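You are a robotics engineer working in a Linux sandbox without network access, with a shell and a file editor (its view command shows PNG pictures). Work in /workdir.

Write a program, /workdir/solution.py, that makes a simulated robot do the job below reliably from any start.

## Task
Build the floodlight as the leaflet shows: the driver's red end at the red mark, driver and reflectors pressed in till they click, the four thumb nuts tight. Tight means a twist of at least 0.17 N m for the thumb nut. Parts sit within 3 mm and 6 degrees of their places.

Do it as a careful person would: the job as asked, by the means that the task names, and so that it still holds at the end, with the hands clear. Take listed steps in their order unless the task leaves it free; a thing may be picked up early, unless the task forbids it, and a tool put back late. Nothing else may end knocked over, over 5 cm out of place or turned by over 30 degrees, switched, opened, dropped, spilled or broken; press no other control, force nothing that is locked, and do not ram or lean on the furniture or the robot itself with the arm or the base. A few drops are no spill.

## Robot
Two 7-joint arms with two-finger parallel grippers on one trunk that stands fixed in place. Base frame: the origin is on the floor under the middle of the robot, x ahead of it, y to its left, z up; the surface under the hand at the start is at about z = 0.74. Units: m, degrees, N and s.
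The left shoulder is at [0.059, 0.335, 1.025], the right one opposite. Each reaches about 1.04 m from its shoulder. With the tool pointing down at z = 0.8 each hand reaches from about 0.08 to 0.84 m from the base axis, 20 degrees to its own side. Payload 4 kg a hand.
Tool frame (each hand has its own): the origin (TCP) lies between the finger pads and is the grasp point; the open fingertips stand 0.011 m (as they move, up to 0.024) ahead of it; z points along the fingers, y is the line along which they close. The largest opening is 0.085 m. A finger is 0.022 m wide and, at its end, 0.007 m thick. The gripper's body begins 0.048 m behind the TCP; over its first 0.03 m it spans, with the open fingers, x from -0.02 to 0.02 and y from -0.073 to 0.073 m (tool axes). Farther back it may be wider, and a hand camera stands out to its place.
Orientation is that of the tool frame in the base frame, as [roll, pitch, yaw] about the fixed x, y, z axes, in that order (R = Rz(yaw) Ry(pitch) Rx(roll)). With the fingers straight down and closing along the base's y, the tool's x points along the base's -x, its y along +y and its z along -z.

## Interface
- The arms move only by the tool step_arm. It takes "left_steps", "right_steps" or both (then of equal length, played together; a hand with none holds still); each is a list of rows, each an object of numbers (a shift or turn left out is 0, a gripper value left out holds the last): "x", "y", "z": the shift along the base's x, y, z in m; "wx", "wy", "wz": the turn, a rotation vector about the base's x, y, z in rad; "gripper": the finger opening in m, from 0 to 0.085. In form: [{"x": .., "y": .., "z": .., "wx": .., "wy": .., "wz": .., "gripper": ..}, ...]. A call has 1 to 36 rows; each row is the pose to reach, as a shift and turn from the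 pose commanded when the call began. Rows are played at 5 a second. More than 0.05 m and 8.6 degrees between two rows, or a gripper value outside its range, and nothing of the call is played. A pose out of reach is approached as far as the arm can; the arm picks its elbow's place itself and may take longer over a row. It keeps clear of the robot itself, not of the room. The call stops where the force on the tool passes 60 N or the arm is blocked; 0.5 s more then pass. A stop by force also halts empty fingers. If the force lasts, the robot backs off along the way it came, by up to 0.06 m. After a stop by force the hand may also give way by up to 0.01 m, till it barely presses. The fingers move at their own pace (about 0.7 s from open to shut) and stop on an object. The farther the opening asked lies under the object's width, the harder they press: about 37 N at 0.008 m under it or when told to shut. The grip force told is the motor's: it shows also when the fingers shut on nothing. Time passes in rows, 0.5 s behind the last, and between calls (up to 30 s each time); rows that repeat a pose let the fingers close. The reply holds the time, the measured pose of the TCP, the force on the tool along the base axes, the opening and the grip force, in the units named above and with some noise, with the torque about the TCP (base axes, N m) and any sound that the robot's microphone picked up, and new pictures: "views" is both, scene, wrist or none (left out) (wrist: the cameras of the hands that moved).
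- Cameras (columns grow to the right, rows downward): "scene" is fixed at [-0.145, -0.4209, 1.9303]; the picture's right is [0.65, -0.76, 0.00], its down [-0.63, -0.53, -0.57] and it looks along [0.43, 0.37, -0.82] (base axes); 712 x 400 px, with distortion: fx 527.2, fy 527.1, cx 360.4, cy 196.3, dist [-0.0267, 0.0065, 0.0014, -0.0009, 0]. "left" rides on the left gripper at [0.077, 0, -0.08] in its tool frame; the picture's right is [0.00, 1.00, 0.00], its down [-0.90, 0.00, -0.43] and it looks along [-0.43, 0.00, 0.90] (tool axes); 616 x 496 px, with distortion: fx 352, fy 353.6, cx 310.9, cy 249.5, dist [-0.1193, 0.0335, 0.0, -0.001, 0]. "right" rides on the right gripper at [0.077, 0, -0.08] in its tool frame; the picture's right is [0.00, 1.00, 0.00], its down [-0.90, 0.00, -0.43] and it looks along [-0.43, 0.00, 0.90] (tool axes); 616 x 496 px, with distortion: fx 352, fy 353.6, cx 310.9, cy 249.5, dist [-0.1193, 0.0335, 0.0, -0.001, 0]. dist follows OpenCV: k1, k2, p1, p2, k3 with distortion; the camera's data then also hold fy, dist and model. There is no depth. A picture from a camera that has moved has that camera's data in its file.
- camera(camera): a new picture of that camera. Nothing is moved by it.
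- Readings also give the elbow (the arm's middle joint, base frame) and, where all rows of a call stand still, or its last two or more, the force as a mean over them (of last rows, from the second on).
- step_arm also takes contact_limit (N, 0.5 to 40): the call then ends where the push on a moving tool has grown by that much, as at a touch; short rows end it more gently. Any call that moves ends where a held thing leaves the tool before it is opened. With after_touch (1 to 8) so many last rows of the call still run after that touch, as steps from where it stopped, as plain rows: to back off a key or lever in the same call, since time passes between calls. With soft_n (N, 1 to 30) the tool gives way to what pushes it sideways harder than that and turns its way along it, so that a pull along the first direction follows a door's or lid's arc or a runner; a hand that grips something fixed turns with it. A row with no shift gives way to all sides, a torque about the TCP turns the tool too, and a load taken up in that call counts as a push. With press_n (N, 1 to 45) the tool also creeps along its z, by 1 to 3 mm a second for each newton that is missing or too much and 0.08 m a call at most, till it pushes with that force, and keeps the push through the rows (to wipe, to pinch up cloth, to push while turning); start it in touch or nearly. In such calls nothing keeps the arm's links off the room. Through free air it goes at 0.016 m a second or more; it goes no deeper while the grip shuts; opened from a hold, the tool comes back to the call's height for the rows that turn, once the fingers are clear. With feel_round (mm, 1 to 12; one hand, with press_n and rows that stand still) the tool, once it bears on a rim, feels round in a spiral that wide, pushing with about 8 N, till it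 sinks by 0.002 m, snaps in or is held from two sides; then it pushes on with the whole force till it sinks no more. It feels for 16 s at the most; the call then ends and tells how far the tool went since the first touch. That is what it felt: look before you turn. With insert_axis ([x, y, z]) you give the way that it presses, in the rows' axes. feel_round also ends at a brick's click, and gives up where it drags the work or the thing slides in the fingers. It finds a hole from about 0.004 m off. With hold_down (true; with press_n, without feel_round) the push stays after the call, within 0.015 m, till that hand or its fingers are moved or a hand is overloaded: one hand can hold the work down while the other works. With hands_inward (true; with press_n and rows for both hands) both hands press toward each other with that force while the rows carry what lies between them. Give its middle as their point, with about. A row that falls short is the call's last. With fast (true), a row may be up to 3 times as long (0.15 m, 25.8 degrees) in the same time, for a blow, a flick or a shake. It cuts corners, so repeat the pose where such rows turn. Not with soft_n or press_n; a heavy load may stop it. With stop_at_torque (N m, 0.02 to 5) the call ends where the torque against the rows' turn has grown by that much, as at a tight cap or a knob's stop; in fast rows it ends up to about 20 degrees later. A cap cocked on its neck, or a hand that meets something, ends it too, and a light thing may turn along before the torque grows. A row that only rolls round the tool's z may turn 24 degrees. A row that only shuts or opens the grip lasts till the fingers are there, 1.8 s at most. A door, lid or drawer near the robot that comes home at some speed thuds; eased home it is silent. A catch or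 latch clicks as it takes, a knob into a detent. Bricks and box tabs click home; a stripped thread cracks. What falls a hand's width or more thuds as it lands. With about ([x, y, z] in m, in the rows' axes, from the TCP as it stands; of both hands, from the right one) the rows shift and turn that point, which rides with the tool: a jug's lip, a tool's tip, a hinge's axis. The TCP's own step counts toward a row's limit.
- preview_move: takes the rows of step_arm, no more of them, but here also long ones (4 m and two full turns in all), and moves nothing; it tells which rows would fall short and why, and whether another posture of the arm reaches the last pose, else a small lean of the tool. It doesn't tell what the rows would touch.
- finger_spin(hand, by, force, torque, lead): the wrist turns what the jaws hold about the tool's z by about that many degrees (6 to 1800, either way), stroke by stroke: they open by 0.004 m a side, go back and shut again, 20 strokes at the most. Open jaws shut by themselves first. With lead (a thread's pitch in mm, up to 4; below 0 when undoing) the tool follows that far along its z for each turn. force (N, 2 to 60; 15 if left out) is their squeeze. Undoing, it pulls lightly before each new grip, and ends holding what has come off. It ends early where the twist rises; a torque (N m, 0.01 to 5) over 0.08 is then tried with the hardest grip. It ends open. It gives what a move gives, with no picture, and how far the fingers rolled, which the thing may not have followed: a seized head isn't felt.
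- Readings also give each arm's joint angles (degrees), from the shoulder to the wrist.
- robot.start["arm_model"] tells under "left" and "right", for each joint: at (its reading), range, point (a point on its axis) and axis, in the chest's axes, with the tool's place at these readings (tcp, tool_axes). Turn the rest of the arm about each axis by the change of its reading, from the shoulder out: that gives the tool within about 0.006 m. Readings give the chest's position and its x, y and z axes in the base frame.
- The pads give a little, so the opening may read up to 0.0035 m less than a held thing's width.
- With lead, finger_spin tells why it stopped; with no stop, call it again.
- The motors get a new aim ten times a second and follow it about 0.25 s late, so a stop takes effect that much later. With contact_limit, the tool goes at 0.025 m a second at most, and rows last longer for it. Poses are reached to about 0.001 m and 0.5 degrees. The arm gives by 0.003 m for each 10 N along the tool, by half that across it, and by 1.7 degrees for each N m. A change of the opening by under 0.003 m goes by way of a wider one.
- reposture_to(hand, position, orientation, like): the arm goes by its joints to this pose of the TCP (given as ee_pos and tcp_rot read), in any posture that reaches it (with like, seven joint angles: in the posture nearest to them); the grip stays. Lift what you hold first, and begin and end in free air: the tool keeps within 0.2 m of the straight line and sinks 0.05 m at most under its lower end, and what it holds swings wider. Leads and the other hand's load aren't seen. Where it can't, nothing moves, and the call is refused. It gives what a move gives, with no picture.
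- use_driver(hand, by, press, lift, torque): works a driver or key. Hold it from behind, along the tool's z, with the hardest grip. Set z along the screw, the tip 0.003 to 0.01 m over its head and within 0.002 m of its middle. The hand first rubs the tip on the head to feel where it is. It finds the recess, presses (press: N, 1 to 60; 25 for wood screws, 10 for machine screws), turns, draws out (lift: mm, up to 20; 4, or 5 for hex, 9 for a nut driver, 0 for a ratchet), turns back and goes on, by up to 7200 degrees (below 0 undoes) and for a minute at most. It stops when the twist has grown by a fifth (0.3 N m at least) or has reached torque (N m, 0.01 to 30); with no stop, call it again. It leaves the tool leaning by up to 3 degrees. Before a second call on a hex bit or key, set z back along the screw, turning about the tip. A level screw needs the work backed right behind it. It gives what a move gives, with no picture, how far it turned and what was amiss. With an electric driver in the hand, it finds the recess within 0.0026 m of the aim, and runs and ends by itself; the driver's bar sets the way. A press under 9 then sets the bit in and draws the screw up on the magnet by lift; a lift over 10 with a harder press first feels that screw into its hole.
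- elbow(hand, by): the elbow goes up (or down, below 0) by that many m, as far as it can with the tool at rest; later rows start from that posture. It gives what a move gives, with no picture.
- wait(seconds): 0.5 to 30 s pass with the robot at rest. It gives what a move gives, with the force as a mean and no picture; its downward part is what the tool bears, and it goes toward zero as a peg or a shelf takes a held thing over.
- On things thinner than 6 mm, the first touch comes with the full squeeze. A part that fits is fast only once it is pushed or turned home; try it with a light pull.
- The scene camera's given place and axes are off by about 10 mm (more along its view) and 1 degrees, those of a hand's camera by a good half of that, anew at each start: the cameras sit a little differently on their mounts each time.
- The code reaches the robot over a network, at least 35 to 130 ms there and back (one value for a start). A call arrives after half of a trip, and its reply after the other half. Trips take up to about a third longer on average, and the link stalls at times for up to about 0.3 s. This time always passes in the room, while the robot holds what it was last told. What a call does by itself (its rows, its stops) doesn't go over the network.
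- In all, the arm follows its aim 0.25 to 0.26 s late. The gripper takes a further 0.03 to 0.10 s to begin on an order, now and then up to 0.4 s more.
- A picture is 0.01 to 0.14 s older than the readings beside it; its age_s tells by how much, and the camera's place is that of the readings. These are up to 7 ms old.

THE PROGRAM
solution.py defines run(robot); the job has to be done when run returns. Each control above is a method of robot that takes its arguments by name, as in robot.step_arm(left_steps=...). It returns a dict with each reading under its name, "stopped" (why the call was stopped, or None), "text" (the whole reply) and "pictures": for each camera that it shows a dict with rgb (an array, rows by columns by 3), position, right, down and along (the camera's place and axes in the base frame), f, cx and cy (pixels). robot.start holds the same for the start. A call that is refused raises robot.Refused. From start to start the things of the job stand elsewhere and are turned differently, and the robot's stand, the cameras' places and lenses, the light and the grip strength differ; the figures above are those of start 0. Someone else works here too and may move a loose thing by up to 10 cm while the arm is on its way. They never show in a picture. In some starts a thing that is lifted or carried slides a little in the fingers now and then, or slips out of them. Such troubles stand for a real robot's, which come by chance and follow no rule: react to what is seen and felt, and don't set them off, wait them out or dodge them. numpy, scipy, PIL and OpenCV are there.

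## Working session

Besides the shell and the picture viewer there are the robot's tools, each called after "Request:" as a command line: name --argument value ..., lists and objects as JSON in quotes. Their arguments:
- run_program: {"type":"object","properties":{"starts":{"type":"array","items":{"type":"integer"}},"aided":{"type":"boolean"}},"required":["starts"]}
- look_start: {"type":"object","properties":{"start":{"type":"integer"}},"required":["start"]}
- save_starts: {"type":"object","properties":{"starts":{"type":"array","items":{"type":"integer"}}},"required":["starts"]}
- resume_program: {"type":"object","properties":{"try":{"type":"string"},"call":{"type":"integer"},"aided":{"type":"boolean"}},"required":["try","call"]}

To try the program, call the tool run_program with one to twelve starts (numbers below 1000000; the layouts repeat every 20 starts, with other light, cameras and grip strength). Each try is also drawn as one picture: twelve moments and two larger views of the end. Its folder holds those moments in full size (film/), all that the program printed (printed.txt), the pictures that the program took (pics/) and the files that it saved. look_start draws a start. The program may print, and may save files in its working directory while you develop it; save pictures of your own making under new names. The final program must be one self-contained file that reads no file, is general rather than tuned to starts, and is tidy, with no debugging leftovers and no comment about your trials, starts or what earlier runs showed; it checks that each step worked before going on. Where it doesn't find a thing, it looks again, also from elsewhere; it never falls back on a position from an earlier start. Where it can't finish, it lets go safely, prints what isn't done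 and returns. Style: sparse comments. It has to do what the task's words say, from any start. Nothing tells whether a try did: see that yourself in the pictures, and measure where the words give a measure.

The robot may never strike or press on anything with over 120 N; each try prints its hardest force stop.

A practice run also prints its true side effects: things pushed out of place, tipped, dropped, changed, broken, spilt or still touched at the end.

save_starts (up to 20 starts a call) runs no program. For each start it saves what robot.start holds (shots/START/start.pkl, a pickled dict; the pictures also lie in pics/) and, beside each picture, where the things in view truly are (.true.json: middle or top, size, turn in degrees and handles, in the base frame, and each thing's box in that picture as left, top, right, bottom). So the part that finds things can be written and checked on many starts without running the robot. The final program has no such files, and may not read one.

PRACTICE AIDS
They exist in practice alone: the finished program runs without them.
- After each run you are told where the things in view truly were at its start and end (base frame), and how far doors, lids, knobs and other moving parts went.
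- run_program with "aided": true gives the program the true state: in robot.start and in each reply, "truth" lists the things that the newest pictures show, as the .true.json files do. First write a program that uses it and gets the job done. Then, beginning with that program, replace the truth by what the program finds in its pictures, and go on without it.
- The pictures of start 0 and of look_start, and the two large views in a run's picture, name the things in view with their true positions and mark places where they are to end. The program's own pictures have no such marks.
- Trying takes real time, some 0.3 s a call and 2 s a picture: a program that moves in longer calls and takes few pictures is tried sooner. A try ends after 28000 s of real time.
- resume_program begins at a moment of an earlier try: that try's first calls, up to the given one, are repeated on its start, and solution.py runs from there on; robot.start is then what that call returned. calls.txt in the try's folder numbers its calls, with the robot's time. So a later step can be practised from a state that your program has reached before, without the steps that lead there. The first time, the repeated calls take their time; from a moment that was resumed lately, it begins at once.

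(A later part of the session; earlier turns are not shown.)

```bash
cd /workdir && cat src/c_vision.py src/d_search.py
```

```text
# ---------------------------------------------------------------- pictures

def finger_boxes(gap):
    g = gap / MM / 2
    tip = fingertip(gap) / MM
    parts = ((g - 0.5, g + 9, 12.5, tip - 40, tip + 0.5), (g, g + 15, 12, tip - 40, tip - 14),
             (g, g + 22, 16, tip - 60, tip - 34), (max(0.72 * g, g - 8), 72, 21, -70, tip - 50))
    return np.array([[(-x, min(s * a, s * b), z0), (x, max(s * a, s * b), z1)]
                     for a, b, x, z0, z1 in parts for s in (-1, 1)]) * MM


def fingertip(gap):
    """How far the fingertips stand ahead of the TCP at this opening."""
    return np.interp(gap, (0, 0.025, 0.04, 0.06, 0.085), (0.024, 0.0237, 0.0225, 0.019, 0.011))


def sample(image, uv):
    uv = np.asarray(uv, np.float32)
    out = cv2.remap(image, uv.reshape(len(uv), -1, 2), None, cv2.INTER_LINEAR, borderMode=cv2.BORDER_REPLICATE)
    return out.reshape(uv.shape[:-1] + image.shape[2:])


class Shot:
    """A hand camera's picture; its pose follows the camera's current mount estimate."""

    def __init__(self, picture, arm):
        self.arm, self.gap = arm, arm.gap
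        self.rgb = cv2.GaussianBlur(np.asarray(picture['rgb'], np.float32), (0, 0), 0.6)
        self.focal = np.array([picture['f'], picture.get('fy', picture['f'])])
        self.centre = np.array([picture['cx'], picture['cy']])
        self.dist = np.array(picture.get('dist', np.zeros(5)), float)
        self.given = camera_pose(picture)
        self.tool = self.given @ inv(arm.mount)

    @property
    def pose(self):
        return self.given @ self.arm.mount_error

    def pixels(self, local):
        depth = np.maximum(local[..., 2], 1e-3)
        a, b = np.clip(local[..., 0] / depth, -2, 2), np.clip(local[..., 1] / depth, -2, 2)
        k1, k2, p1, p2, k3 = self.dist
        r = a * a + b * b
        s = 1 + r * (k1 + r * (k2 + r * k3))
        return np.stack([a * s + 2 * p1 * a * b + p2 * (r + 2 * a * a),
                         b * s + p1 * (r + 2 * b * b) + 2 * p2 * a * b], -1) * self.focal + self.centre

    def project(self, points):
        return self.pixels(apply(inv(self.pose), points))

    def inside(self, uv, margin=4):
        return ((uv > margin) & (uv < np.array(self.rgb.shape[1::-1]) - 1 - margin)).all(-1)

    def plan(self, corner, cell, size, z):
        """The picture laid onto a level grid at height z (rows along x), and where that is valid."""
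        grid = np.array([[0, cell, corner[0]], [cell, 0, corner[1]], [0, 0, z], [0, 0, 1]])
        K = np.array([[self.focal[0], 0, self.centre[0]], [0, self.focal[1], self.centre[1]], [0, 0, 1]])
        maps = cv2.initUndistortRectifyMap(K, self.dist, np.eye(3), inv(inv(self.pose)[:3] @ grid), size[::-1], cv2.CV_32FC1)
        clear = np.ones(self.rgb.shape[:2], np.uint8)
        for corners in finger_boxes(self.gap):
            uv = self.project(apply(self.tool, list(itertools.product(*corners.T))))
            cv2.fillConvexPoly(clear, cv2.convexHull(uv.astype(np.int32)), 0)
        soft = cv2.GaussianBlur(self.rgb, (0, 0), 0.4 * cell * self.focal[0] / (self.pose[2, 3] - z))
        return cv2.remap(soft, *maps, cv2.INTER_LINEAR), cv2.remap(clear, *maps, cv2.INTER_NEAREST) > 0


def coloured(rgb, colour):
    r, g, b = np.moveaxis(rgb + 3, -1, 0)
    tests = {
        'red': lambda: (np.maximum(g, b) < 0.72 * r) & (abs(g - b) < 0.14 * r),
        'blue': lambda: (r < 0.75 * b) & (g < 0.86 * b),
        'yellow': lambda: (np.minimum(r, g) - b > 0.3 * np.maximum(r, g)) & (g > 0.68 * r),
        'brass': lambda: (b < 0.9 * g) & (r > 0.95 * g),
        'tawny': lambda: (b < 0.56 * r) & (g > 1.15 * b) | coloured(rgb, 'yellow'),
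        'warm': lambda: (r > 1.02 * b) & (r >= 0.98 * g),
        'grey': lambda: (r > 0.86 * g) & (b > 0.87 * r),
        'dark': lambda: (r > 0.86 * g) & (b > 0.87 * r) & (g < 150),
        'green': lambda: (r < 0.86 * g) & (b < 1.25 * g),
        'wood': lambda: (b < 0.85 * r) & (g > 0.62 * r) & (b > 0.52 * g),
        'ground': lambda: coloured(rgb, 'green') | coloured(rgb, 'wood')}
    return tests[colour]()


def camera_pose(picture):
    axes = np.column_stack([picture[k] for k in ('right', 'down', 'along')])
    return pose(picture['position'], Rotation.from_matrix(axes).as_rotvec())


class Thing:
    def __init__(self, shape, where):
        self.shape, self.pose = shape, where
        self.seat = None  # its pose in the housing, once it is built in

    @property
    def middle(self):
        return apply(self.pose, (0, 0, self.shape.size[2] / 2))

    @property
    def foot(self):
        return apply(self.pose, hull_points(self.shape))[:, 2].min()

    @property
    def overturned(self):
        return tilt_of(self.pose) > 40

    @property
    def looks(self):
        return self.shape.fallen if self.overturned else self.shape


def in_sight(shot, thing, points, others):
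    """Indices of those of the thing's points that nothing known hides in the shot."""
    world = apply(thing.pose, points)
    local = apply(inv(shot.pose), world)
    keep = np.flatnonzero(shot.inside(shot.pixels(local)) & (local[:, 2] > 0.03))
    covers = [(shot.tool, finger_boxes(shot.gap)), (thing.pose, thing.looks.boxes)]
    covers += [(o.pose, o.shape.boxes) for o in others
               if o is not thing and apart(o.pose, thing.pose) < o.shape.radius + thing.shape.radius + 0.05]
    for where, boxes in covers:
        if len(keep):
            T = inv(where)
            keep = keep[~blocked(apply(T, shot.pose[:3, 3]), apply(T, world[keep]), boxes)]
    return keep


def paint_match(shot, thing, others=()):
    """The share of the thing's worst-matching colour that the shot shows where it should be."""
    shares = []
    for colour, points in thing.looks.paint:
        seen = points[in_sight(shot, thing, points, others)]
        if len(seen) > 3:
            shares.append(coloured(sample(shot.rgb, shot.project(apply(thing.pose, seen))), colour).mean())
    return min(shares, default=0.0)


def visible_edges(shot, thing, others):
    """The thing's edge points that the shot can show: camera coordinates, pixels, normals and rows."""
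    edges = thing.looks.edges
    to_camera = inv(shot.pose) @ thing.pose
    eye = inv(to_camera)[:3, 3]
    points, along = edges[:, :3].copy(), edges[:, 3:6]
    points += edges[:, 9:10] * unit(np.cross(along, eye - points))
    side_shows = np.sum(np.cross(along, (0, 0, 1)) * (eye - points), 1) > 0
    points[:, 2] -= edges[:, 11] * side_shows
    local = apply(to_camera, points)
    uv = shot.pixels(local)
    keep = in_sight(shot, thing, points, others)
    step = unit(shot.pixels(local[keep] + 1e-4 * along[keep] @ to_camera[:3, :3].T) - uv[keep])
    return local[keep], uv[keep], np.c_[step[:, 1], -step[:, 0]], edges[keep]


def find_edges(shot, uv, normal, edges, reach):
    """Searches along each normal; gives the offset of the best edge (px) and its strength."""
    offsets = np.arange(-np.ceil(reach) - 2.5, np.ceil(reach) + 2.6, 0.5)
    line_uv = uv[:, None] + offsets[:, None] * normal[:, None]
    aside = np.c_[-normal[:, 1], normal[:, 0]][:, None]
    profile = sum(sample(shot.rgb, line_uv + k * aside) for k in (-1.2, 0, 1.2)) / 3
    slope = (profile[:, 6:-2] - profile[:, 2:-6]) / 2
    crest = (2 * profile[:, 4:-4] - profile[:, 8:] - profile[:, :-8]) / 4
    tone = edges[:, None, 6:9]
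    signed = np.sum(np.where(edges[:, None, 10:11] > 0, crest, slope) * tone, 2)
    response = np.where(tone.any(2), signed, norm(slope, axis=2))
    before, here, after = response[:, :-2], response[:, 1:-1], response[:, 2:]
    offsets = offsets[5:-5]
    merit = np.sqrt(np.maximum(here, 0)) * ((here >= before) & (here > after)) * np.exp(-(offsets / reach) ** 2)
    pick = np.arange(len(uv)), merit.argmax(1)
    a, b, c = before[pick], here[pick], after[pick]
    shift = np.clip(0.25 * (c - a) / np.maximum(2 * b - a - c, 1e-6), -0.25, 0.25)
    return offsets[pick[1]] + shift, np.where(merit[pick] > 0, b, 0)


def adjust(shots, things, freedom, reaches, others=(), cameras=()):
    """Moves the things (and the mounts of the given cameras) till their edges match the shots.

    freedom: the expected error of each thing along and about its own axes (mm, degrees).
    reaches: how far edges are sought in each round (mm). Gives (share, count) of matching points per thing.
    """
    first = [t.pose.copy() for t in things]
    scale = np.repeat([MM, np.pi / 180], 3)
    stiffness = np.concatenate([np.asarray(freedom) * scale] * len(things)
                               + [np.repeat([6.0, 0.7], 3) * scale] * len(cameras)) ** -2.0
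    for reach in reaches:
        H = np.diag(stiffness)
        g = -stiffness * np.concatenate([twist(inv(a) @ t.pose) for a, t in zip(first, things)]
                                        + [twist(c.mount_error) for c in cameras])
        tally = np.zeros((len(things), 2))
        for (i, thing), shot in itertools.product(enumerate(things), shots):
            local, uv, normal, edges = visible_edges(shot, thing, others)
            if len(uv) < 8:
                continue
            span = max(2.0, reach * MM * shot.focal[0] / np.median(local[:, 2]))
            miss, strength = find_edges(shot, uv, normal, edges, span)
            weight = np.clip((strength - 1.5) / 8, 0, 1) / (1 + (miss / (0.3 * span)) ** 2)
            tally[i] += np.sum((strength > 2.5) & (abs(miss) < 1.0)), len(uv)
            rise = np.column_stack([np.sum((shot.pixels(local + d) - uv) * normal, 1) for d in np.eye(3) * 1e-5]) / 1e-5
            to_thing = inv(thing.pose) @ shot.pose
            turned = rise @ to_thing[:3, :3].T
            J, index = np.c_[turned, np.cross(apply(to_thing, local), turned)], np.arange(6) + 6 * i
            if shot.arm in cameras:
                J = np.c_[J, -rise, -np.cross(local, rise)]
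                index = np.r_[index, np.arange(6) + 6 * (len(things) + cameras.index(shot.arm))]
            H[np.ix_(index, index)] += J.T @ (J * weight[:, None])
            g[index] += J.T @ (weight * miss)
        steps = [pose(s[:3], s[3:]) for s in np.linalg.solve(H, g).reshape(-1, 6)]
        for thing, step in zip(things, steps):
            thing.pose = thing.pose @ step
        for camera, step in zip(cameras, steps[len(things):]):
            camera.mount_error = camera.mount_error @ step
    return [(good / max(seen, 1), int(good)) for good, seen in tally]


# ---------------------------------------------------------------- finding things

def direction_field(plan, valid):
    """Edge directions as complex numbers of doubled angle and a length of at most 1."""
    slope = (cv2.Sobel(plan, cv2.CV_32F, 0, 1) + 1j * cv2.Sobel(plan, cv2.CV_32F, 1, 0)) / 8
    return (slope ** 2).sum(2) / ((abs(slope) ** 2).sum(2) + 40) * ndimage.binary_erosion(valid, iterations=2)


def scan(shots, shape, near=None, radius=0.02):
    """Slides the shape's outline and colours over each shot; gives (score, shot, pose), best first."""
    cell = float(np.clip(shape.radius / 25, 1.4 * MM, 3 * MM))
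    half = np.full(2, radius + shape.radius + 0.01) if near is not None else np.array([0.27, 0.35])
    size = tuple(fft.next_fast_len(int(2 * h / cell)) for h in half)
    base = TABLE + shape.lies if near is None else near[2, 3]
    flat = shape.edges[shape.edges[:, 5] == 0]
    high = flat[:, 2] > flat[:, 2].min() + 0.01
    layers = [(None, rows[:, :3], -(rows[:, 3] + 1j * rows[:, 4]) ** 2 / len(flat))
              for rows in (flat[high], flat[~high]) if len(rows) > len(flat) / 4]
    layers += [(colour, points, np.full(len(points), 0.4 / len(points) / len(shape.paint))) for colour, points in shape.paint]
    corners, spectra = [], []
    for shot in shots:
        eye, ahead = shot.pose[:3, 3], shot.pose[:3, :3] @ (0, -0.17, 1)
        middle = (eye + ahead * (base - eye[2]) / ahead[2]) if near is None else near[:3, 3]
        corners.append(middle[:2] - np.array(size) * cell / 2)
        plans = [shot.plan(corners[-1], cell, size, base + points[:, 2].mean()) for _, points, _ in layers]
        spectra.append([fft.fft2((coloured(plan, colour) & valid if colour else direction_field(plan, valid)).astype(np.complex64))
                        for (plan, valid), (colour, _, _) in zip(plans, layers)])
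    best, best_yaw = np.zeros((2, len(shots), *size), np.float32)
    for yaw in np.arange(0, 360 / shape.turns, np.degrees(2.6 * cell / shape.radius)) if shape.turns else [0]:
        kernels = []
        for colour, points, values in layers:
            kernel = np.zeros(size, np.complex64)
            cells = np.round(apply(at(yaw=yaw), points)[:, :2] / cell).astype(int)
            np.add.at(kernel, tuple(cells.T), values * (1 if colour else np.exp(2j * np.radians(yaw))))
            kernels.append(fft.fft2(kernel).conj())
        for k, spectrum in enumerate(spectra):
            score = fft.ifft2(sum(s * kernel for s, kernel in zip(spectrum, kernels))).real
            best_yaw[k][score > best[k]] = yaw
            best[k] = np.maximum(best[k], score)
    hits = []
    for shot, corner, score, yaws in zip(shots, corners, best, best_yaw):
        peaks = (score == ndimage.maximum_filter(score, int(shape.radius / cell))) & (score > 0.4)
        for i, j in np.argwhere(peaks):
            where = at(*(corner + cell * np.array([i, j])), base, float(yaws[i, j]))
            if near is None or apart(where, near) < radius:
                hits.append((float(score[i, j]), shot, where))
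    return sorted(hits, key=lambda hit: -hit[0])


def best_fit(shots, thing, guesses, freedom, reaches, others=()):
    """Fits the thing from each guess and keeps the pose that matches most edge points."""
    results = []
    for guess in guesses:
        thing.pose = guess
        results.append((*adjust(shots, [thing], freedom, reaches, others)[0], thing.pose))
    share, points, thing.pose = max(results, key=lambda r: r[0] * r[1])
    return share, points


def leanings(where, degrees, count=6):
    return [where] + [where @ pose(rotvec=np.radians(degrees) * np.array([np.cos(a), np.sin(a), 0]))
                      for a in np.arange(count) * 2 * np.pi / count]


def triangulate(shots, thing, eye, others):
    """Finds how far along its line of sight the thing lies; it may rest on something."""
    first, freedom = thing.pose, (3, 3, 6, 1, 1, 3)
    if best_fit(shots, thing, [first], freedom, (2, 2, 1), others)[0] < 0.55 and len(shots) > 1:
        ray = eye - first[:3, 3]
        heights = np.arange(TABLE - 0.008, TABLE + 0.07, 0.005) - first[2, 3]
        best_fit(shots, thing, [first] + [at(*ray * h / ray[2]) @ first for h in heights], freedom, (2, 1), others)


def find(shots, shape, count, others=(), near=None, radius=0.02):
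    """Up to count things of this shape that are not among the others already."""
    found, tried = [], []
    for score, shot, where in scan(shots, shape, near, radius):
        taken = found + [o for o in others if o.shape is shape]
        if any(apart(where, t.pose) < 0.7 * shape.size[1] for t in taken) or sum(apart(where, T) < 0.01 for T in tried) > 2:
            continue
        tried.append(where)
        thing = Thing(shape, where)
        share, points = best_fit([shot], thing, [where], (8, 8, 8, 1, 1, 6), (3, 3, 2, 2, 1, 1), others)
        if shape in (COVER, SEAL) and share < 0.8:
            share, points = best_fit([shot], thing, leanings(thing.pose, 8), (8, 8, 8, 4, 4, 6), (4, 3, 3, 2, 2, 1, 1), others)
        painted = paint_match(shot, thing, others) > 0.4 or min(share, score) > 0.78
        if share > 0.5 and points > min(0.25 * len(shape.edges), 150) and painted:
            triangulate([s for s in shots if s.arm is shot.arm], thing, shot.pose[:3, 3], others)
            found.append(thing)
        LOG('   cand', shape.name, round(score, 2), shot.n, thing.pose[:3, 3] * 1000, round(share, 2), points, round(paint_match(shot, thing, others), 2), thing in found)
        if len(found) == count or len(tried) > 6 * count + 6:
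            break
    return found


def scan_fallen(shot, shape, spots):
    """Tries each of the shape's resting poses at some close-set spots; gives the likeliest poses."""
    middle = spots.mean(0)
    slide = np.float32(shot.project(spots) - shot.project(middle))
    soft = cv2.GaussianBlur(shot.rgb, (0, 0), 0.2 / norm(shot.pose[:3, 3] - middle))
    field = direction_field(soft, np.ones(soft.shape[:2]))
    field = np.float32(np.dstack([field.imag, field.real]))
    masks = {colour: np.float32(coloured(soft, colour)) for colour, _ in shape.paint + shape.fallen.paint}
    hits = {}
    for (k, rest), yaw in itertools.product(enumerate(shape.rests), np.arange(0, 360, np.degrees(0.004 / shape.radius))):
        thing = Thing(shape, at(*middle, yaw) @ rest)
        _, uv, normal, _ = visible_edges(shot, thing, ())
        marks = [(colour, shot.project(apply(thing.pose, points[in_sight(shot, thing, points, ())][::2])))
                 for colour, points in thing.looks.paint]
        if len(uv) > 20 and all(len(points) for _, points in marks):
            doubled = np.float32(np.c_[2 * normal.prod(1), normal[:, 1] ** 2 - normal[:, 0] ** 2])
            score = np.einsum('knc,kc->n', sample(field, np.float32(uv)[:, None] + slide), doubled) / len(uv)
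            score += np.min([sample(masks[colour], np.float32(points)[:, None] + slide).mean(0) for colour, points in marks], 0) / 2
            if k not in hits or score.max() > hits[k][0]:
                hits[k] = score.max(), at(*spots[score.argmax()], yaw) @ rest
    return [where for _, where in sorted(hits.values(), key=lambda hit: -hit[0])[:5]]


def best_views(shots, thing, others):
    top = apply(inv(thing.pose), [thing.pose[:3, 3] + (0, 0, 0.045)])
    views = [s for s in shots if len(in_sight(s, thing, top, others)) and s.inside(s.project(thing.pose[:3, 3]))]
    return sorted(views, key=lambda s: norm((s.pose[:3, 3] - thing.pose[:3, 3]) * (2, 2, 1)))[:5]


def likeness(shots, thing, guesses, others):
    """Fits the thing freely and rates how well its edges and colours match; a clear match gives about 1."""
    share, points = best_fit(shots, thing, guesses, (4, 4, 4, 8, 8, 6), (2.5, 2, 1.5, 1, 1, 0.7), others)
    if thing.foot < TABLE - 0.006 or any(o.shape is thing.shape and norm(o.middle - thing.middle) < 0.015
                                         for o in others if o is not thing):
        return 0
    views = max(len(shots), 2)
    shown = min(1, points / (0.2 * views * len(thing.looks.edges)))
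    return share * shown + sum(paint_match(shot, thing, others) for shot in shots) / (3 * views)


def find_fallen(shots, shape, centre, others):
    """The best (likeness, thing) in any resting pose near the centre."""
    steps = np.arange(-0.03, 0.03, 2 * MM)
    spots, results = centre + list(itertools.product(steps, steps, [0])), [(0, None)]
    spots = spots[np.all([distance_to(o, spots + (0, 0, 0.014)) > 0.007 for o in others], 0)]
    views = best_views(shots, Thing(shape, at(*centre)), others) if len(spots) else []
    for shot in views[:2]:
        if coloured(sample(shot.rgb, shot.project(2 * spots - centre)), shape.fallen.paint[0][0]).any():
            for where in scan_fallen(shot, shape, spots):
                thing, ray = Thing(shape, where), shot.pose[:3, 3] - where[:3, 3]
                guesses = [at(*ray * height * MM / ray[2]) @ where for height in (-4, 2, 9, 16)]
                results.append((likeness(views, thing, guesses, others), thing))
                LOG('   fallen', shape.name, shot.n, len(views), thing.pose[:3, 3] * 1000, round(tilt_of(thing.pose)), round(results[-1][0], 2))
    return max(results, key=lambda result: result[0])


def fit_in_fingers(shot, shape, in_hand):
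    """Fits a part at the fingertips, given about where it is in the tool frame; gives (share, pose).

    A larger slip is believed only where it matches clearly better than a smaller one.
    """
    thing, guess = Thing(HELD_CUP if shape is CUP else shape, None), shot.tool @ in_hand
    slips = [shot.tool @ pose((x, 0, z), (0, a, 0)) @ in_hand
             for x in (0, -0.005, 0.005) for z in (0, -0.005, 0.005) for a in (0, -0.2, 0.2)]
    best = -1, guess
    for guesses, freedom, reaches in (
            ([guess], (1, 0.5, 0.5, 0.3, 0.5, 0.5) if shape.turns else (1, 0.5, 0.1, 0.2, 0.2, 0.1), (1, 1, 0.7, 0.5)),
            ([guess], (3, 1, 3, 0.5, 4, 1.5) if shape.turns else (2, 1, 0.1, 0.2, 0.2, 0.1), (2, 1.5, 1, 0.7, 0.5)),
            (slips, (4, 1, 4, 0.5, 8, 2), (3, 2, 1.5, 1, 0.7, 0.5))):
        share, _ = best_fit([shot], thing, guesses, freedom, reaches)
        LOG('     stage', round(share, 2), twist(inv(guess) @ thing.pose) * 1000)
        if share > best[0] + 0.06:
            best = share, thing.pose
        moved = norm(best[1][:3, 3] - guess[:3, 3])
        if (best[0] > 0.8 and moved < 2 * MM) or (best[0] > 0.6 and moved < 1.2 * MM and not shape.turns):
            break
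    return best


def calibrate(arm, shots, anchors):
    """Finds how the hand camera really sits, from shots of the same things from all sides."""
    sightings = []
    for k, anchor in enumerate(anchors):
        marks = anchor.shape.edges[::len(anchor.shape.edges) // 6, :3]
        for shot in shots:
            for seen in find([shot], anchor.shape, 1, near=anchor.pose, radius=0.03):
                turn = yaw_of(anchor.pose) - yaw_of(seen.pose)
                same_way = at(yaw=turn - wrap(turn, 360 / anchor.shape.turns))
                sightings.append((k, marks, shot, shot.project(apply(seen.pose @ same_way, marks))))
    if len({id(s[2]) for s in sightings}) < 4:
        raise Trouble(f'too few views to calibrate the {arm.side} camera')
    scale = np.tile(np.repeat([6 * MM, 0.012], 3), len(anchors) + 1)

    def corrections(x):
        return [pose(s[:3], s[3:]) for s in (x * scale).reshape(-1, 6)]

    def misses(x):
        *shifts, error = corrections(x)
        return np.concatenate([x] + [(s.pixels(apply(inv(s.given @ error) @ anchors[k].pose @ shifts[k], marks)) - uv).ravel()
                                     for k, marks, s, uv in sightings])

    *shifts, arm.mount_error = corrections(optimize.least_squares(misses, 0 * scale, loss='soft_l1').x)
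    for anchor, shift in zip(anchors, shifts):
        anchor.pose = anchor.pose @ shift
    LOG('init', arm.side, len(sightings), twist(arm.mount_error) * 1000)
    adjust(shots, anchors, (5, 5, 5, 0.3, 0.3, 3), (2, 1, 1), anchors, [arm])
    LOG('fine', arm.side, len(sightings), twist(arm.mount_error) * 1000)
```

```bash
cd /workdir && cat src/e_arm.py src/f_bench.py src/z_log.py
```

```text
# ---------------------------------------------------------------- arms

class Trouble(Exception):
    """A step did not work out."""


class Arm:
    def __init__(self, robot, side):
        self.robot, self.side, self.sign = robot, side, 1 if side == 'left' else -1
        model = robot.start['arm_model'][side]
        points = np.array(model['point'])
        self.upper, self.fore = upper, fore = norm(points[3] - points[1]), norm(points[5] - points[3])
        self.shoulder = points[1] + robot.start['chest position']
        self.hand_length = norm(points[5] - model['tcp'])
        self.far, self.near = np.sqrt(upper ** 2 + fore ** 2 + 2 * upper * fore * np.cos(np.radians(model['range'][3])))
        self.clicks = 0
        self.read(robot.start)
        self.mount = inv(self.pose) @ camera_pose(robot.start['pictures'][side])
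        self.mount_error = np.eye(4)
        self.rest = self.facing(self.shoulder[0] + 0.26, self.shoulder[1] + 0.26 * self.sign, TABLE + 0.32, 60)

    def read(self, reply):
        def get(name):
            return reply[f'{self.side}_{name}']
        self.pose = pose(get('ee_pos'), Rotation.from_euler('xyz', get('tcp_rot'), degrees=True).as_rotvec())
        self.gap, self.squeeze, self.moment = get('finger_gap'), get('gripper_force'), np.array(get('moment'))
        LOG(setattr(self, 'force', np.array(get('ft_force'))))
        self.clicks += bool(re.search(r'heard:.*(snap|click)', reply['text']))
        self.joints = get('joint angles')
        return reply

    def wrist(self, T):
        return T[:3, 3] - self.hand_length * T[:3, 2] - self.shoulder

    def margin(self, T):
        """How far inside the arm's reach this tool pose lies."""
        d = norm(self.wrist(T))
        return min(d - self.near, self.far - d)

    def bend(self, T):
        """The angle between forearm and fingers, with the elbow up."""
        wrist = self.wrist(T)
        d = norm(wrist)
        rise = np.arcsin(wrist[2] / d) - np.arccos((self.fore ** 2 + d ** 2 - self.upper ** 2) / (2 * self.fore * d))
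        return np.degrees(np.arccos(np.r_[unit(wrist[:2]) * np.cos(rise), np.sin(rise)] @ T[:3, 2]))

    def drawn_in(self, T, margin):
        """The tool pose, moved toward the shoulder if it lies too near the end of the reach."""
        wrist = self.wrist(T)
        excess = norm(wrist[:2]) - np.sqrt((self.far - margin) ** 2 - wrist[2] ** 2)
        return at(*unit(wrist[:2]) * -max(0, excess)) @ T

    def bearing(self, T):
        return np.degrees(np.arctan2(T[1, 3] - self.shoulder[1], T[0, 3] - self.shoulder[0]))

    def wind(self, T):
        """How far the wrist is wound up from facing away from the shoulder; 180 is mid-range."""
        return 175 + wrap(self.sign * (yaw_of(T) - self.bearing(T)) - 175)

    def facing(self, x, y, z, wind):
        return at(x, y, z, self.bearing(at(x, y)) + self.sign * wind) @ DOWN

    def path(self, goals, step):
        """Poses on the way through the goals, turning the way round that the wrist allows."""
        start, poses = self.pose, []
        wound = 180 - self.joints[6]
        wound += wrap(self.wind(start) - wound)
        for goal in goals:
            turn, swing = wrap(yaw_of(goal) - yaw_of(start)), self.bearing(goal) - self.bearing(start)
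            if abs(turn) > 12 or apart(start, goal) > 0.08:
                turn = self.sign * (self.wind(goal) - wound) + swing
            wound += self.sign * (turn - swing)
            lean0, lean1 = (rotvec(at(yaw=-yaw_of(T)) @ T @ DOWN) for T in (start, goal))
            shift = goal[:3, 3] - start[:3, 3]
            count = int(max(norm(shift * (1, 1, 1.7)) / step, np.hypot(turn, np.degrees(norm(lean1 - lean0))) / 7.5)) + 1
            for u in np.arange(1, count + 1) / count:
                T = at(*(start[:3, 3] + u * shift), yaw_of(start) + u * turn)
                T = T @ pose(rotvec=lean0 + u * (lean1 - lean0)) @ DOWN
                wrist = self.wrist(T)
                lack = np.sqrt(max(0, (self.near + 0.02) ** 2 - wrist[2] ** 2)) - norm(wrist[:2])
                T[:2, 3] += unit(wrist[:2]) * np.clip(lack, 0, 0.5 * min(u, 1 - u) * norm(shift[:2]))
                poses.append(self.drawn_in(T, 0.005))
            start = goal
        return poses

    def play(self, poses, gripper=None, **options):
        """Runs through the poses; tells whether the arm was stopped."""
        origin, holding = self.pose, self.squeeze > 5 and gripper is None
        for first in range(0, len(poses), 36):
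            part = poses[first:first + 36]
            moves = [np.r_[T[:3, 3] - origin[:3, 3], rotvec(T @ inv(origin))].tolist() for T in part]
            rows = [dict(zip(('x', 'y', 'z', 'wx', 'wy', 'wz'), move)) for move in moves]
            if gripper is not None:
                rows[0]['gripper'] = float(np.clip(gripper, 0, OPEN))
            reply = self.read(self.robot.step_arm(**{f'{self.side}_steps': rows}, **options))
            slipped = 'left the tool' in (reply['stopped'] or '')
            if holding and (slipped or self.squeeze < 5):
                raise Trouble(f'the {self.side} hand lost its part')
            if slipped:  # the late report of a loss that is known already
                return self.play(poses[first:], gripper, **options)
            if reply['stopped']:
                return True
            if 'out of reach' in reply['text']:
                raise Trouble(f'the {self.side} arm fell short of a pose')
            origin = part[-1]
        return False

    def follow(self, poses, gripper=None):
        if self.play(poses + poses[-1:] * 2, gripper):
            raise Trouble(f'the {self.side} arm was stopped on its way')

    def move(self, goal, gripper=None, step=0.04):
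        self.follow(self.path([goal], step), gripper)

    def swing(self, goal):
        """Goes through free air by the joints, into the plain posture with the elbow up."""
        like = [-self.sign * self.bearing(goal), 20, 0, 90, 0, 70, 180 - self.wind(goal)]
        angles = Rotation.from_matrix(goal[:3, :3]).as_euler('xyz', degrees=True)
        try:
            self.read(self.robot.reposture_to(hand=self.side, position=goal[:3, 3].tolist(), orientation=angles.tolist(), like=like))
        except self.robot.Refused as e:
            LOG('  refused', e)
            self.move(goal)

    def settle(self, goal, within):
        """Works off the joints' friction till the tool stands at the goal."""
        for tries in range(7):
            miss, slack = twist(inv(self.pose) @ goal), within * (1 + tries / 4)
            if norm(miss[:2]) < slack and abs(miss[2]) < 2 * slack and norm(miss[3:]) < 20 * slack:
                return
            miss *= 0.65 if tries else 1
            self.move(self.pose @ pose(miss[:3], miss[3:]), step=0.015)

    def feel(self, goal, limit, step=1.5 * MM):
        """Goes toward the goal till the push has grown by the limit; tells whether it touched."""
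        poses = self.path([goal], step)
        return self.play(poses + poses[-1:], contact_limit=limit)

    def press(self, force, **options):
        """Pushes along the fingers till the tool sinks no more."""
        for _ in range(3):
            height = self.pose[2, 3]
            self.play([self.pose] * 6, press_n=force, **options)
            if options or height - self.pose[2, 3] < 2 * MM:
                break

    def turn(self, degrees, rows, **options):
        """Turns clockwise about the fingers' axis."""
        self.play([self.pose @ at(yaw=degrees * (k + 1) / rows) for k in range(rows)], **options)

    def grip(self, gap):
        self.play([self.pose] * 3, gap)

    def wait(self):
        self.read(self.robot.wait(seconds=1))

    def spin(self, degrees, torque):
        """Screws on what is between the fingers; gives how far it turned till the torque was met, if it was."""
        reply = self.read(self.robot.finger_spin(hand=self.side, by=degrees, torque=torque, lead=1))
        return reply['fingers rolled'] if 'twist' in (reply['stopped'] or '') else None

    def turn_firmly(self, torque):
        """Turns on in short steps with the hardest grip, up to the torque; gives the twist reached."""
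        self.grip(0)
        twists = []
        for _ in range(10):
            self.turn(3, 3)
            twists.append(-self.moment @ self.pose[:3, 2])
            if len(twists) > 2 and np.mean(twists[-3:]) > torque:
                break
        LOG('  twists', np.round(twists, 2).tolist(), self.squeeze)
        return np.convolve(twists, np.ones(3) / 3, 'valid').max()

    def shoot(self):
        return Shot(self.robot.camera(camera=self.side)['pictures'][self.side], self)

    def viewpoint(self, point, distance, wind, lean=0.0):
        """The tool pose that points the camera at the point."""
        T = at(yaw=self.bearing(at(*point)) + self.sign * wind) @ pose(rotvec=(0, -np.radians(lean), 0)) @ DOWN
        T[:3, 3] = point - apply(T @ self.mount, (0, -0.12 * distance, distance))
        return T


# ---------------------------------------------------------------- the bench

def hand_points(gap):
    """Points on the outside of the hand, in the tool frame."""
    g, tip = gap / MM / 2, fingertip(gap) / MM
    half = [(x, y, z) for x in (-11, 0, 11) for y, z in ((g - 5, tip), (g, tip), (g + 7, tip), (g + 14, tip - 16), (g + 20, tip - 38))]
    half += [(20, 70, tip - 62), (-20, 70, tip - 62), (102, 15, -85), (80, 15, -72), (80, 45, -140),
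             (-60, 20, -80), (-55, 20, -120), (-40, 15, -180), (-40, 25, -250), (40, 25, -250)]
    return np.array([(x, s * y, z) for x, y, z in half for s in (-1, 1)]) * MM


class Ground:
    """A map of the bench: the boards' rims, and what stands there besides the job's things."""

    CORNER, CELL, SIZE = np.array([0.1, -0.9]), 0.004, (225, 450)

    def __init__(self, shots, things):
        seen, green, wood, odd = np.zeros((4, *self.SIZE))
        for shot in shots:
            plan, valid = shot.plan(self.CORNER, self.CELL, self.SIZE, TABLE + 0.004)
            seen += valid
            green += valid & coloured(plan, 'green')
            wood += valid & coloured(plan, 'wood')
            plan, valid = shot.plan(self.CORNER, self.CELL, self.SIZE, TABLE + 0.016)
            odd += valid * np.where(coloured(plan, 'ground') & ~coloured(plan, 'tawny'), -3, 2)
        self.cells = np.dstack([*(np.indices(self.SIZE) * self.CELL + self.CORNER[:, None, None]), np.full(self.SIZE, TABLE)])
        known = np.any([beside(t, self.cells) < 0.025 + 0.03 * (t.shape.name == HOUSING.name) for t in things], 0)
        bare = ndimage.binary_opening(green + wood > 0, iterations=2)
        front = np.flatnonzero((bare & (green > 0)).sum(1) > 40)[0]
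        strange = ~bare & ~known & (seen > 0)
        strange[:front + 12] = False
        strange = ndimage.binary_opening(strange, np.ones((11, 11)))
        boards = ndimage.binary_fill_holes(ndimage.binary_closing(wood > green))
        boards = ndimage.binary_closing(ndimage.binary_opening(boards, np.ones((7, 7))), np.ones((13, 13)))
        rims = boards & ~ndimage.binary_erosion(boards)
        spread = ndimage.distance_transform_edt
        self.to_strange = (spread(~strange) - spread(strange)) * self.CELL
        self.to_rim = spread(~rims) * self.CELL
        self.room = np.minimum(spread(ndimage.binary_closing(bare | known, iterations=2)) * self.CELL - 0.035, self.to_rim)
        odd = (odd > 0) & np.all([distance_to(t, self.cells) > 0.006 for t in things], 0)
        labels, count = ndimage.label(ndimage.binary_opening(odd, np.ones((2, 2))))
        self.oddments = [self.cells[patch].mean(0) + (0, 0, 0.003) for patch in (labels == k + 1 for k in range(count))
                         if 5 < patch.sum() < 300 and self.to_strange[patch].min() > 0.015]

    def free_spots(self, radius, things):
        spots = self.cells[::6, ::6][self.room[::6, ::6] > radius + 0.012]
        gaps = [beside(t, spots) for t in things] + [norm(spots - odd, axis=1) for odd in self.oddments]
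        return spots[np.min(gaps, 0) > radius + 0.045]

    def clearance(self, points):
        cells = tuple(np.clip(((points[:, :2] - self.CORNER) / self.CELL).round().astype(int), 0, np.array(self.SIZE) - 1).T)
        height = points[:, 2] - TABLE
        # Strange things count as 85 mm high at their edge and as rising inward like the leaflet.
        tall = np.maximum(self.to_strange[cells] - 0.012 + 0.45 * np.maximum(0, height - 0.085), height - 0.28)
        return min(tall.min(), np.maximum(self.to_rim[cells] - 0.003, 3 * (height - 0.010)).min())


def distance_to(thing, points):
    """How far the points are from the thing, taken as solid down to the table."""
    local, shape = apply(inv(thing.pose), points), thing.shape
    if thing.overturned:
        return (abs(local - shape.size * (0, 0, 0.5)) - shape.size / 2).max(-1)
    if not shape.turns:
        return np.maximum(norm(local[..., :2], axis=-1) - shape.radius, local[..., 2] - shape.size[2])
    boxes, local = np.vstack([shape.boxes, shape.bulk]), local[..., None, :]
    return np.maximum((boxes[:, 0] - local)[..., :2].max(-1), (local - boxes[:, 1]).max(-1)).min(-1)


def beside(thing, points):
    """How far the points are from the thing's outline, seen from above."""
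    return (abs(apply(inv(level(thing.pose)), points)[..., :2]) - thing.shape.size[:2] / 2).max(-1)


def joined(whole, part, seat):
    """The whole's shape with the part built in at its seat."""
    edges = part.edges.copy()
    edges[:, :3], edges[:, 3:6] = apply(seat, edges[:, :3]), edges[:, 3:6] @ seat[:3, :3].T
    shape = copy.copy(whole)
    covered = blocked(np.array([0, 0, 10.0]), apply(inv(seat), whole.edges[:, :3]), part.boxes + np.outer((-1, 1), (MM, MM, 0)))
    shape.edges = np.vstack([whole.edges[~covered], edges])
    shape.boxes = np.vstack([whole.boxes, part.boxes + seat[:3, 3]])
    shape.bulk = np.vstack([whole.bulk, part.bulk + seat[:3, 3]])
    if part is COVER:
        shape.paint = [(colour, apply(seat, points)) for colour, points in part.paint]
    return shape




import pickle as _pk
_N = [0]
_shoot = Arm.shoot
def _logged_shoot(self, tag='s'):
    o = self.robot.camera(camera=self.side)
    d = dict(o['pictures'][self.side]); d['truth'] = o.get('truth'); d['read'] = {self.side + '_finger_gap': self.gap}
    d['side'] = self.side; d['mount'] = self.mount; d['err'] = self.mount_error
    _N[0] += 1
    e = dict(d); e['rgb'] = cv2.imencode('.png', d['rgb'])[1]
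    _pk.dump(e, open(f'v{_N[0]:03d}_{self.side}.pkl', 'wb'))
    s = Shot(d, self); s.n = _N[0]; s.truth = d['truth']
    return s
Arm.shoot = _logged_shoot
np.set_printoptions(suppress=True, linewidth=170, precision=1)
_LOGF = open('log.txt', 'w')
_print = print
def LOG(*a):
    if a[0] is not None: _print(*a, file=_LOGF, flush=True)
def print(*a, **k):
    _print(*a, **k)
    if not k: LOG(*a)
def EXTRA(reply):
    if not reply: return ''
    return [l for l in reply['text'].split('\n') if not l.startswith(('t:', 'left_', 'right_', 'chest')) and 'joints allow' not in l]
_NAMES = {'housing': 'floodlight housing', 'LED module': 'led module', 'seal frame': 'seal frame', 'cover': 'glazed cover', 'driver': 'led driver', 'reflector': 'reflector cup', 'thumb nut': 'thumb nut'}
def TRUE(shot, thing):
    T = [t for t in shot.truth or [] if t['name'] == _NAMES[thing.shape.name]]
    if not T: return ''
    t = min(T, key=lambda t: norm(t['centre'][:2] - thing.pose[:2, 3]))
    return 'true err', (apply(thing.pose, (0, 0, t['size'][2] / 2)) - t['centre']) * 1000, t['yaw'], t['tilt'], t['foot_top_z']
class _Counted:
    def __init__(s, r): s._r = r; s.start = r.start; s.Refused = r.Refused; s.n = 0; s.f = open('calls_full.txt', 'w')
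    def __getattr__(s, k):
        def call(**kw):
            o = getattr(s._r, k)(**kw); s.n += 1
            if k != 'camera':
                h = kw.get('hand') or ('left' if 'left_steps' in kw else 'right')
                print(s.n, o['t'], k, h, {a: (len(b) if a.endswith('steps') else b) for a, b in kw.items()}, *[o[h + '_' + x] for x in ('ee_pos', 'tcp_rot', 'ft_force', 'moment', 'finger_gap', 'gripper_force', 'joint angles')], o['stopped'], EXTRA(o), file=s.f, flush=True)
                if (o['stopped'] and 'as was asked' not in o['stopped']) or 'reach' in o['text'] or 'heard' in o['text']: LOG('  !!', s.n, o['stopped'], EXTRA(o))
                if k == 'finger_spin' and 'fingers rolled' not in o: LOG('KEYS', list(o))
            return o
        return call
_STATE = None
def CALLS(b):
    import base64, zlib
    names = {id(v): k for k, v in globals().items() if isinstance(v, Shape)}
    st = dict(arms=[(a.mount, a.mount_error) for a in b.arms], H=b.housing.pose, loose=[(names[id(t.shape)], t.pose) for t in b.loose], built=[(names[id(t.shape)], t.seat) for t in b.built],
              ground={k: np.array(v).astype(np.float16) for k, v in b.ground.__dict__.items()})
    open(f'state{b.robot.n}.txt', 'w').write(base64.b64encode(zlib.compress(_pk.dumps(st))).decode())
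    return f'call {b.robot.n}'
def _restore(b):
    import base64, zlib
    st = _pk.loads(zlib.decompress(base64.b64decode(_STATE)))
    for a, (m, e) in zip(b.arms, st['arms']): a.mount, a.mount_error = m, e
    b.housing = Thing(HOUSING, st['H']); b.loose = [Thing(globals()[n], p) for n, p in st['loose']]
    for n, seat in st['built']:
        t = Thing(globals()[n], st['H'] @ seat); t.seat = seat; b.built.append(t); b.housing.shape = joined(b.housing.shape, t.shape, seat)
    b.ground = Ground.__new__(Ground); b.ground.__dict__ = {k: v.astype(float) if v.dtype != bool else v for k, v in st['ground'].items()}
_run = run
def run(robot):
    r = _Counted(robot)
    if _STATE:
        Builder.survey = _restore
        r.n = _BASE
        r.start = dict(r.start, pictures={s: r.camera(camera=s)['pictures'][s] for s in ('left', 'right')})
    _run(r)
```

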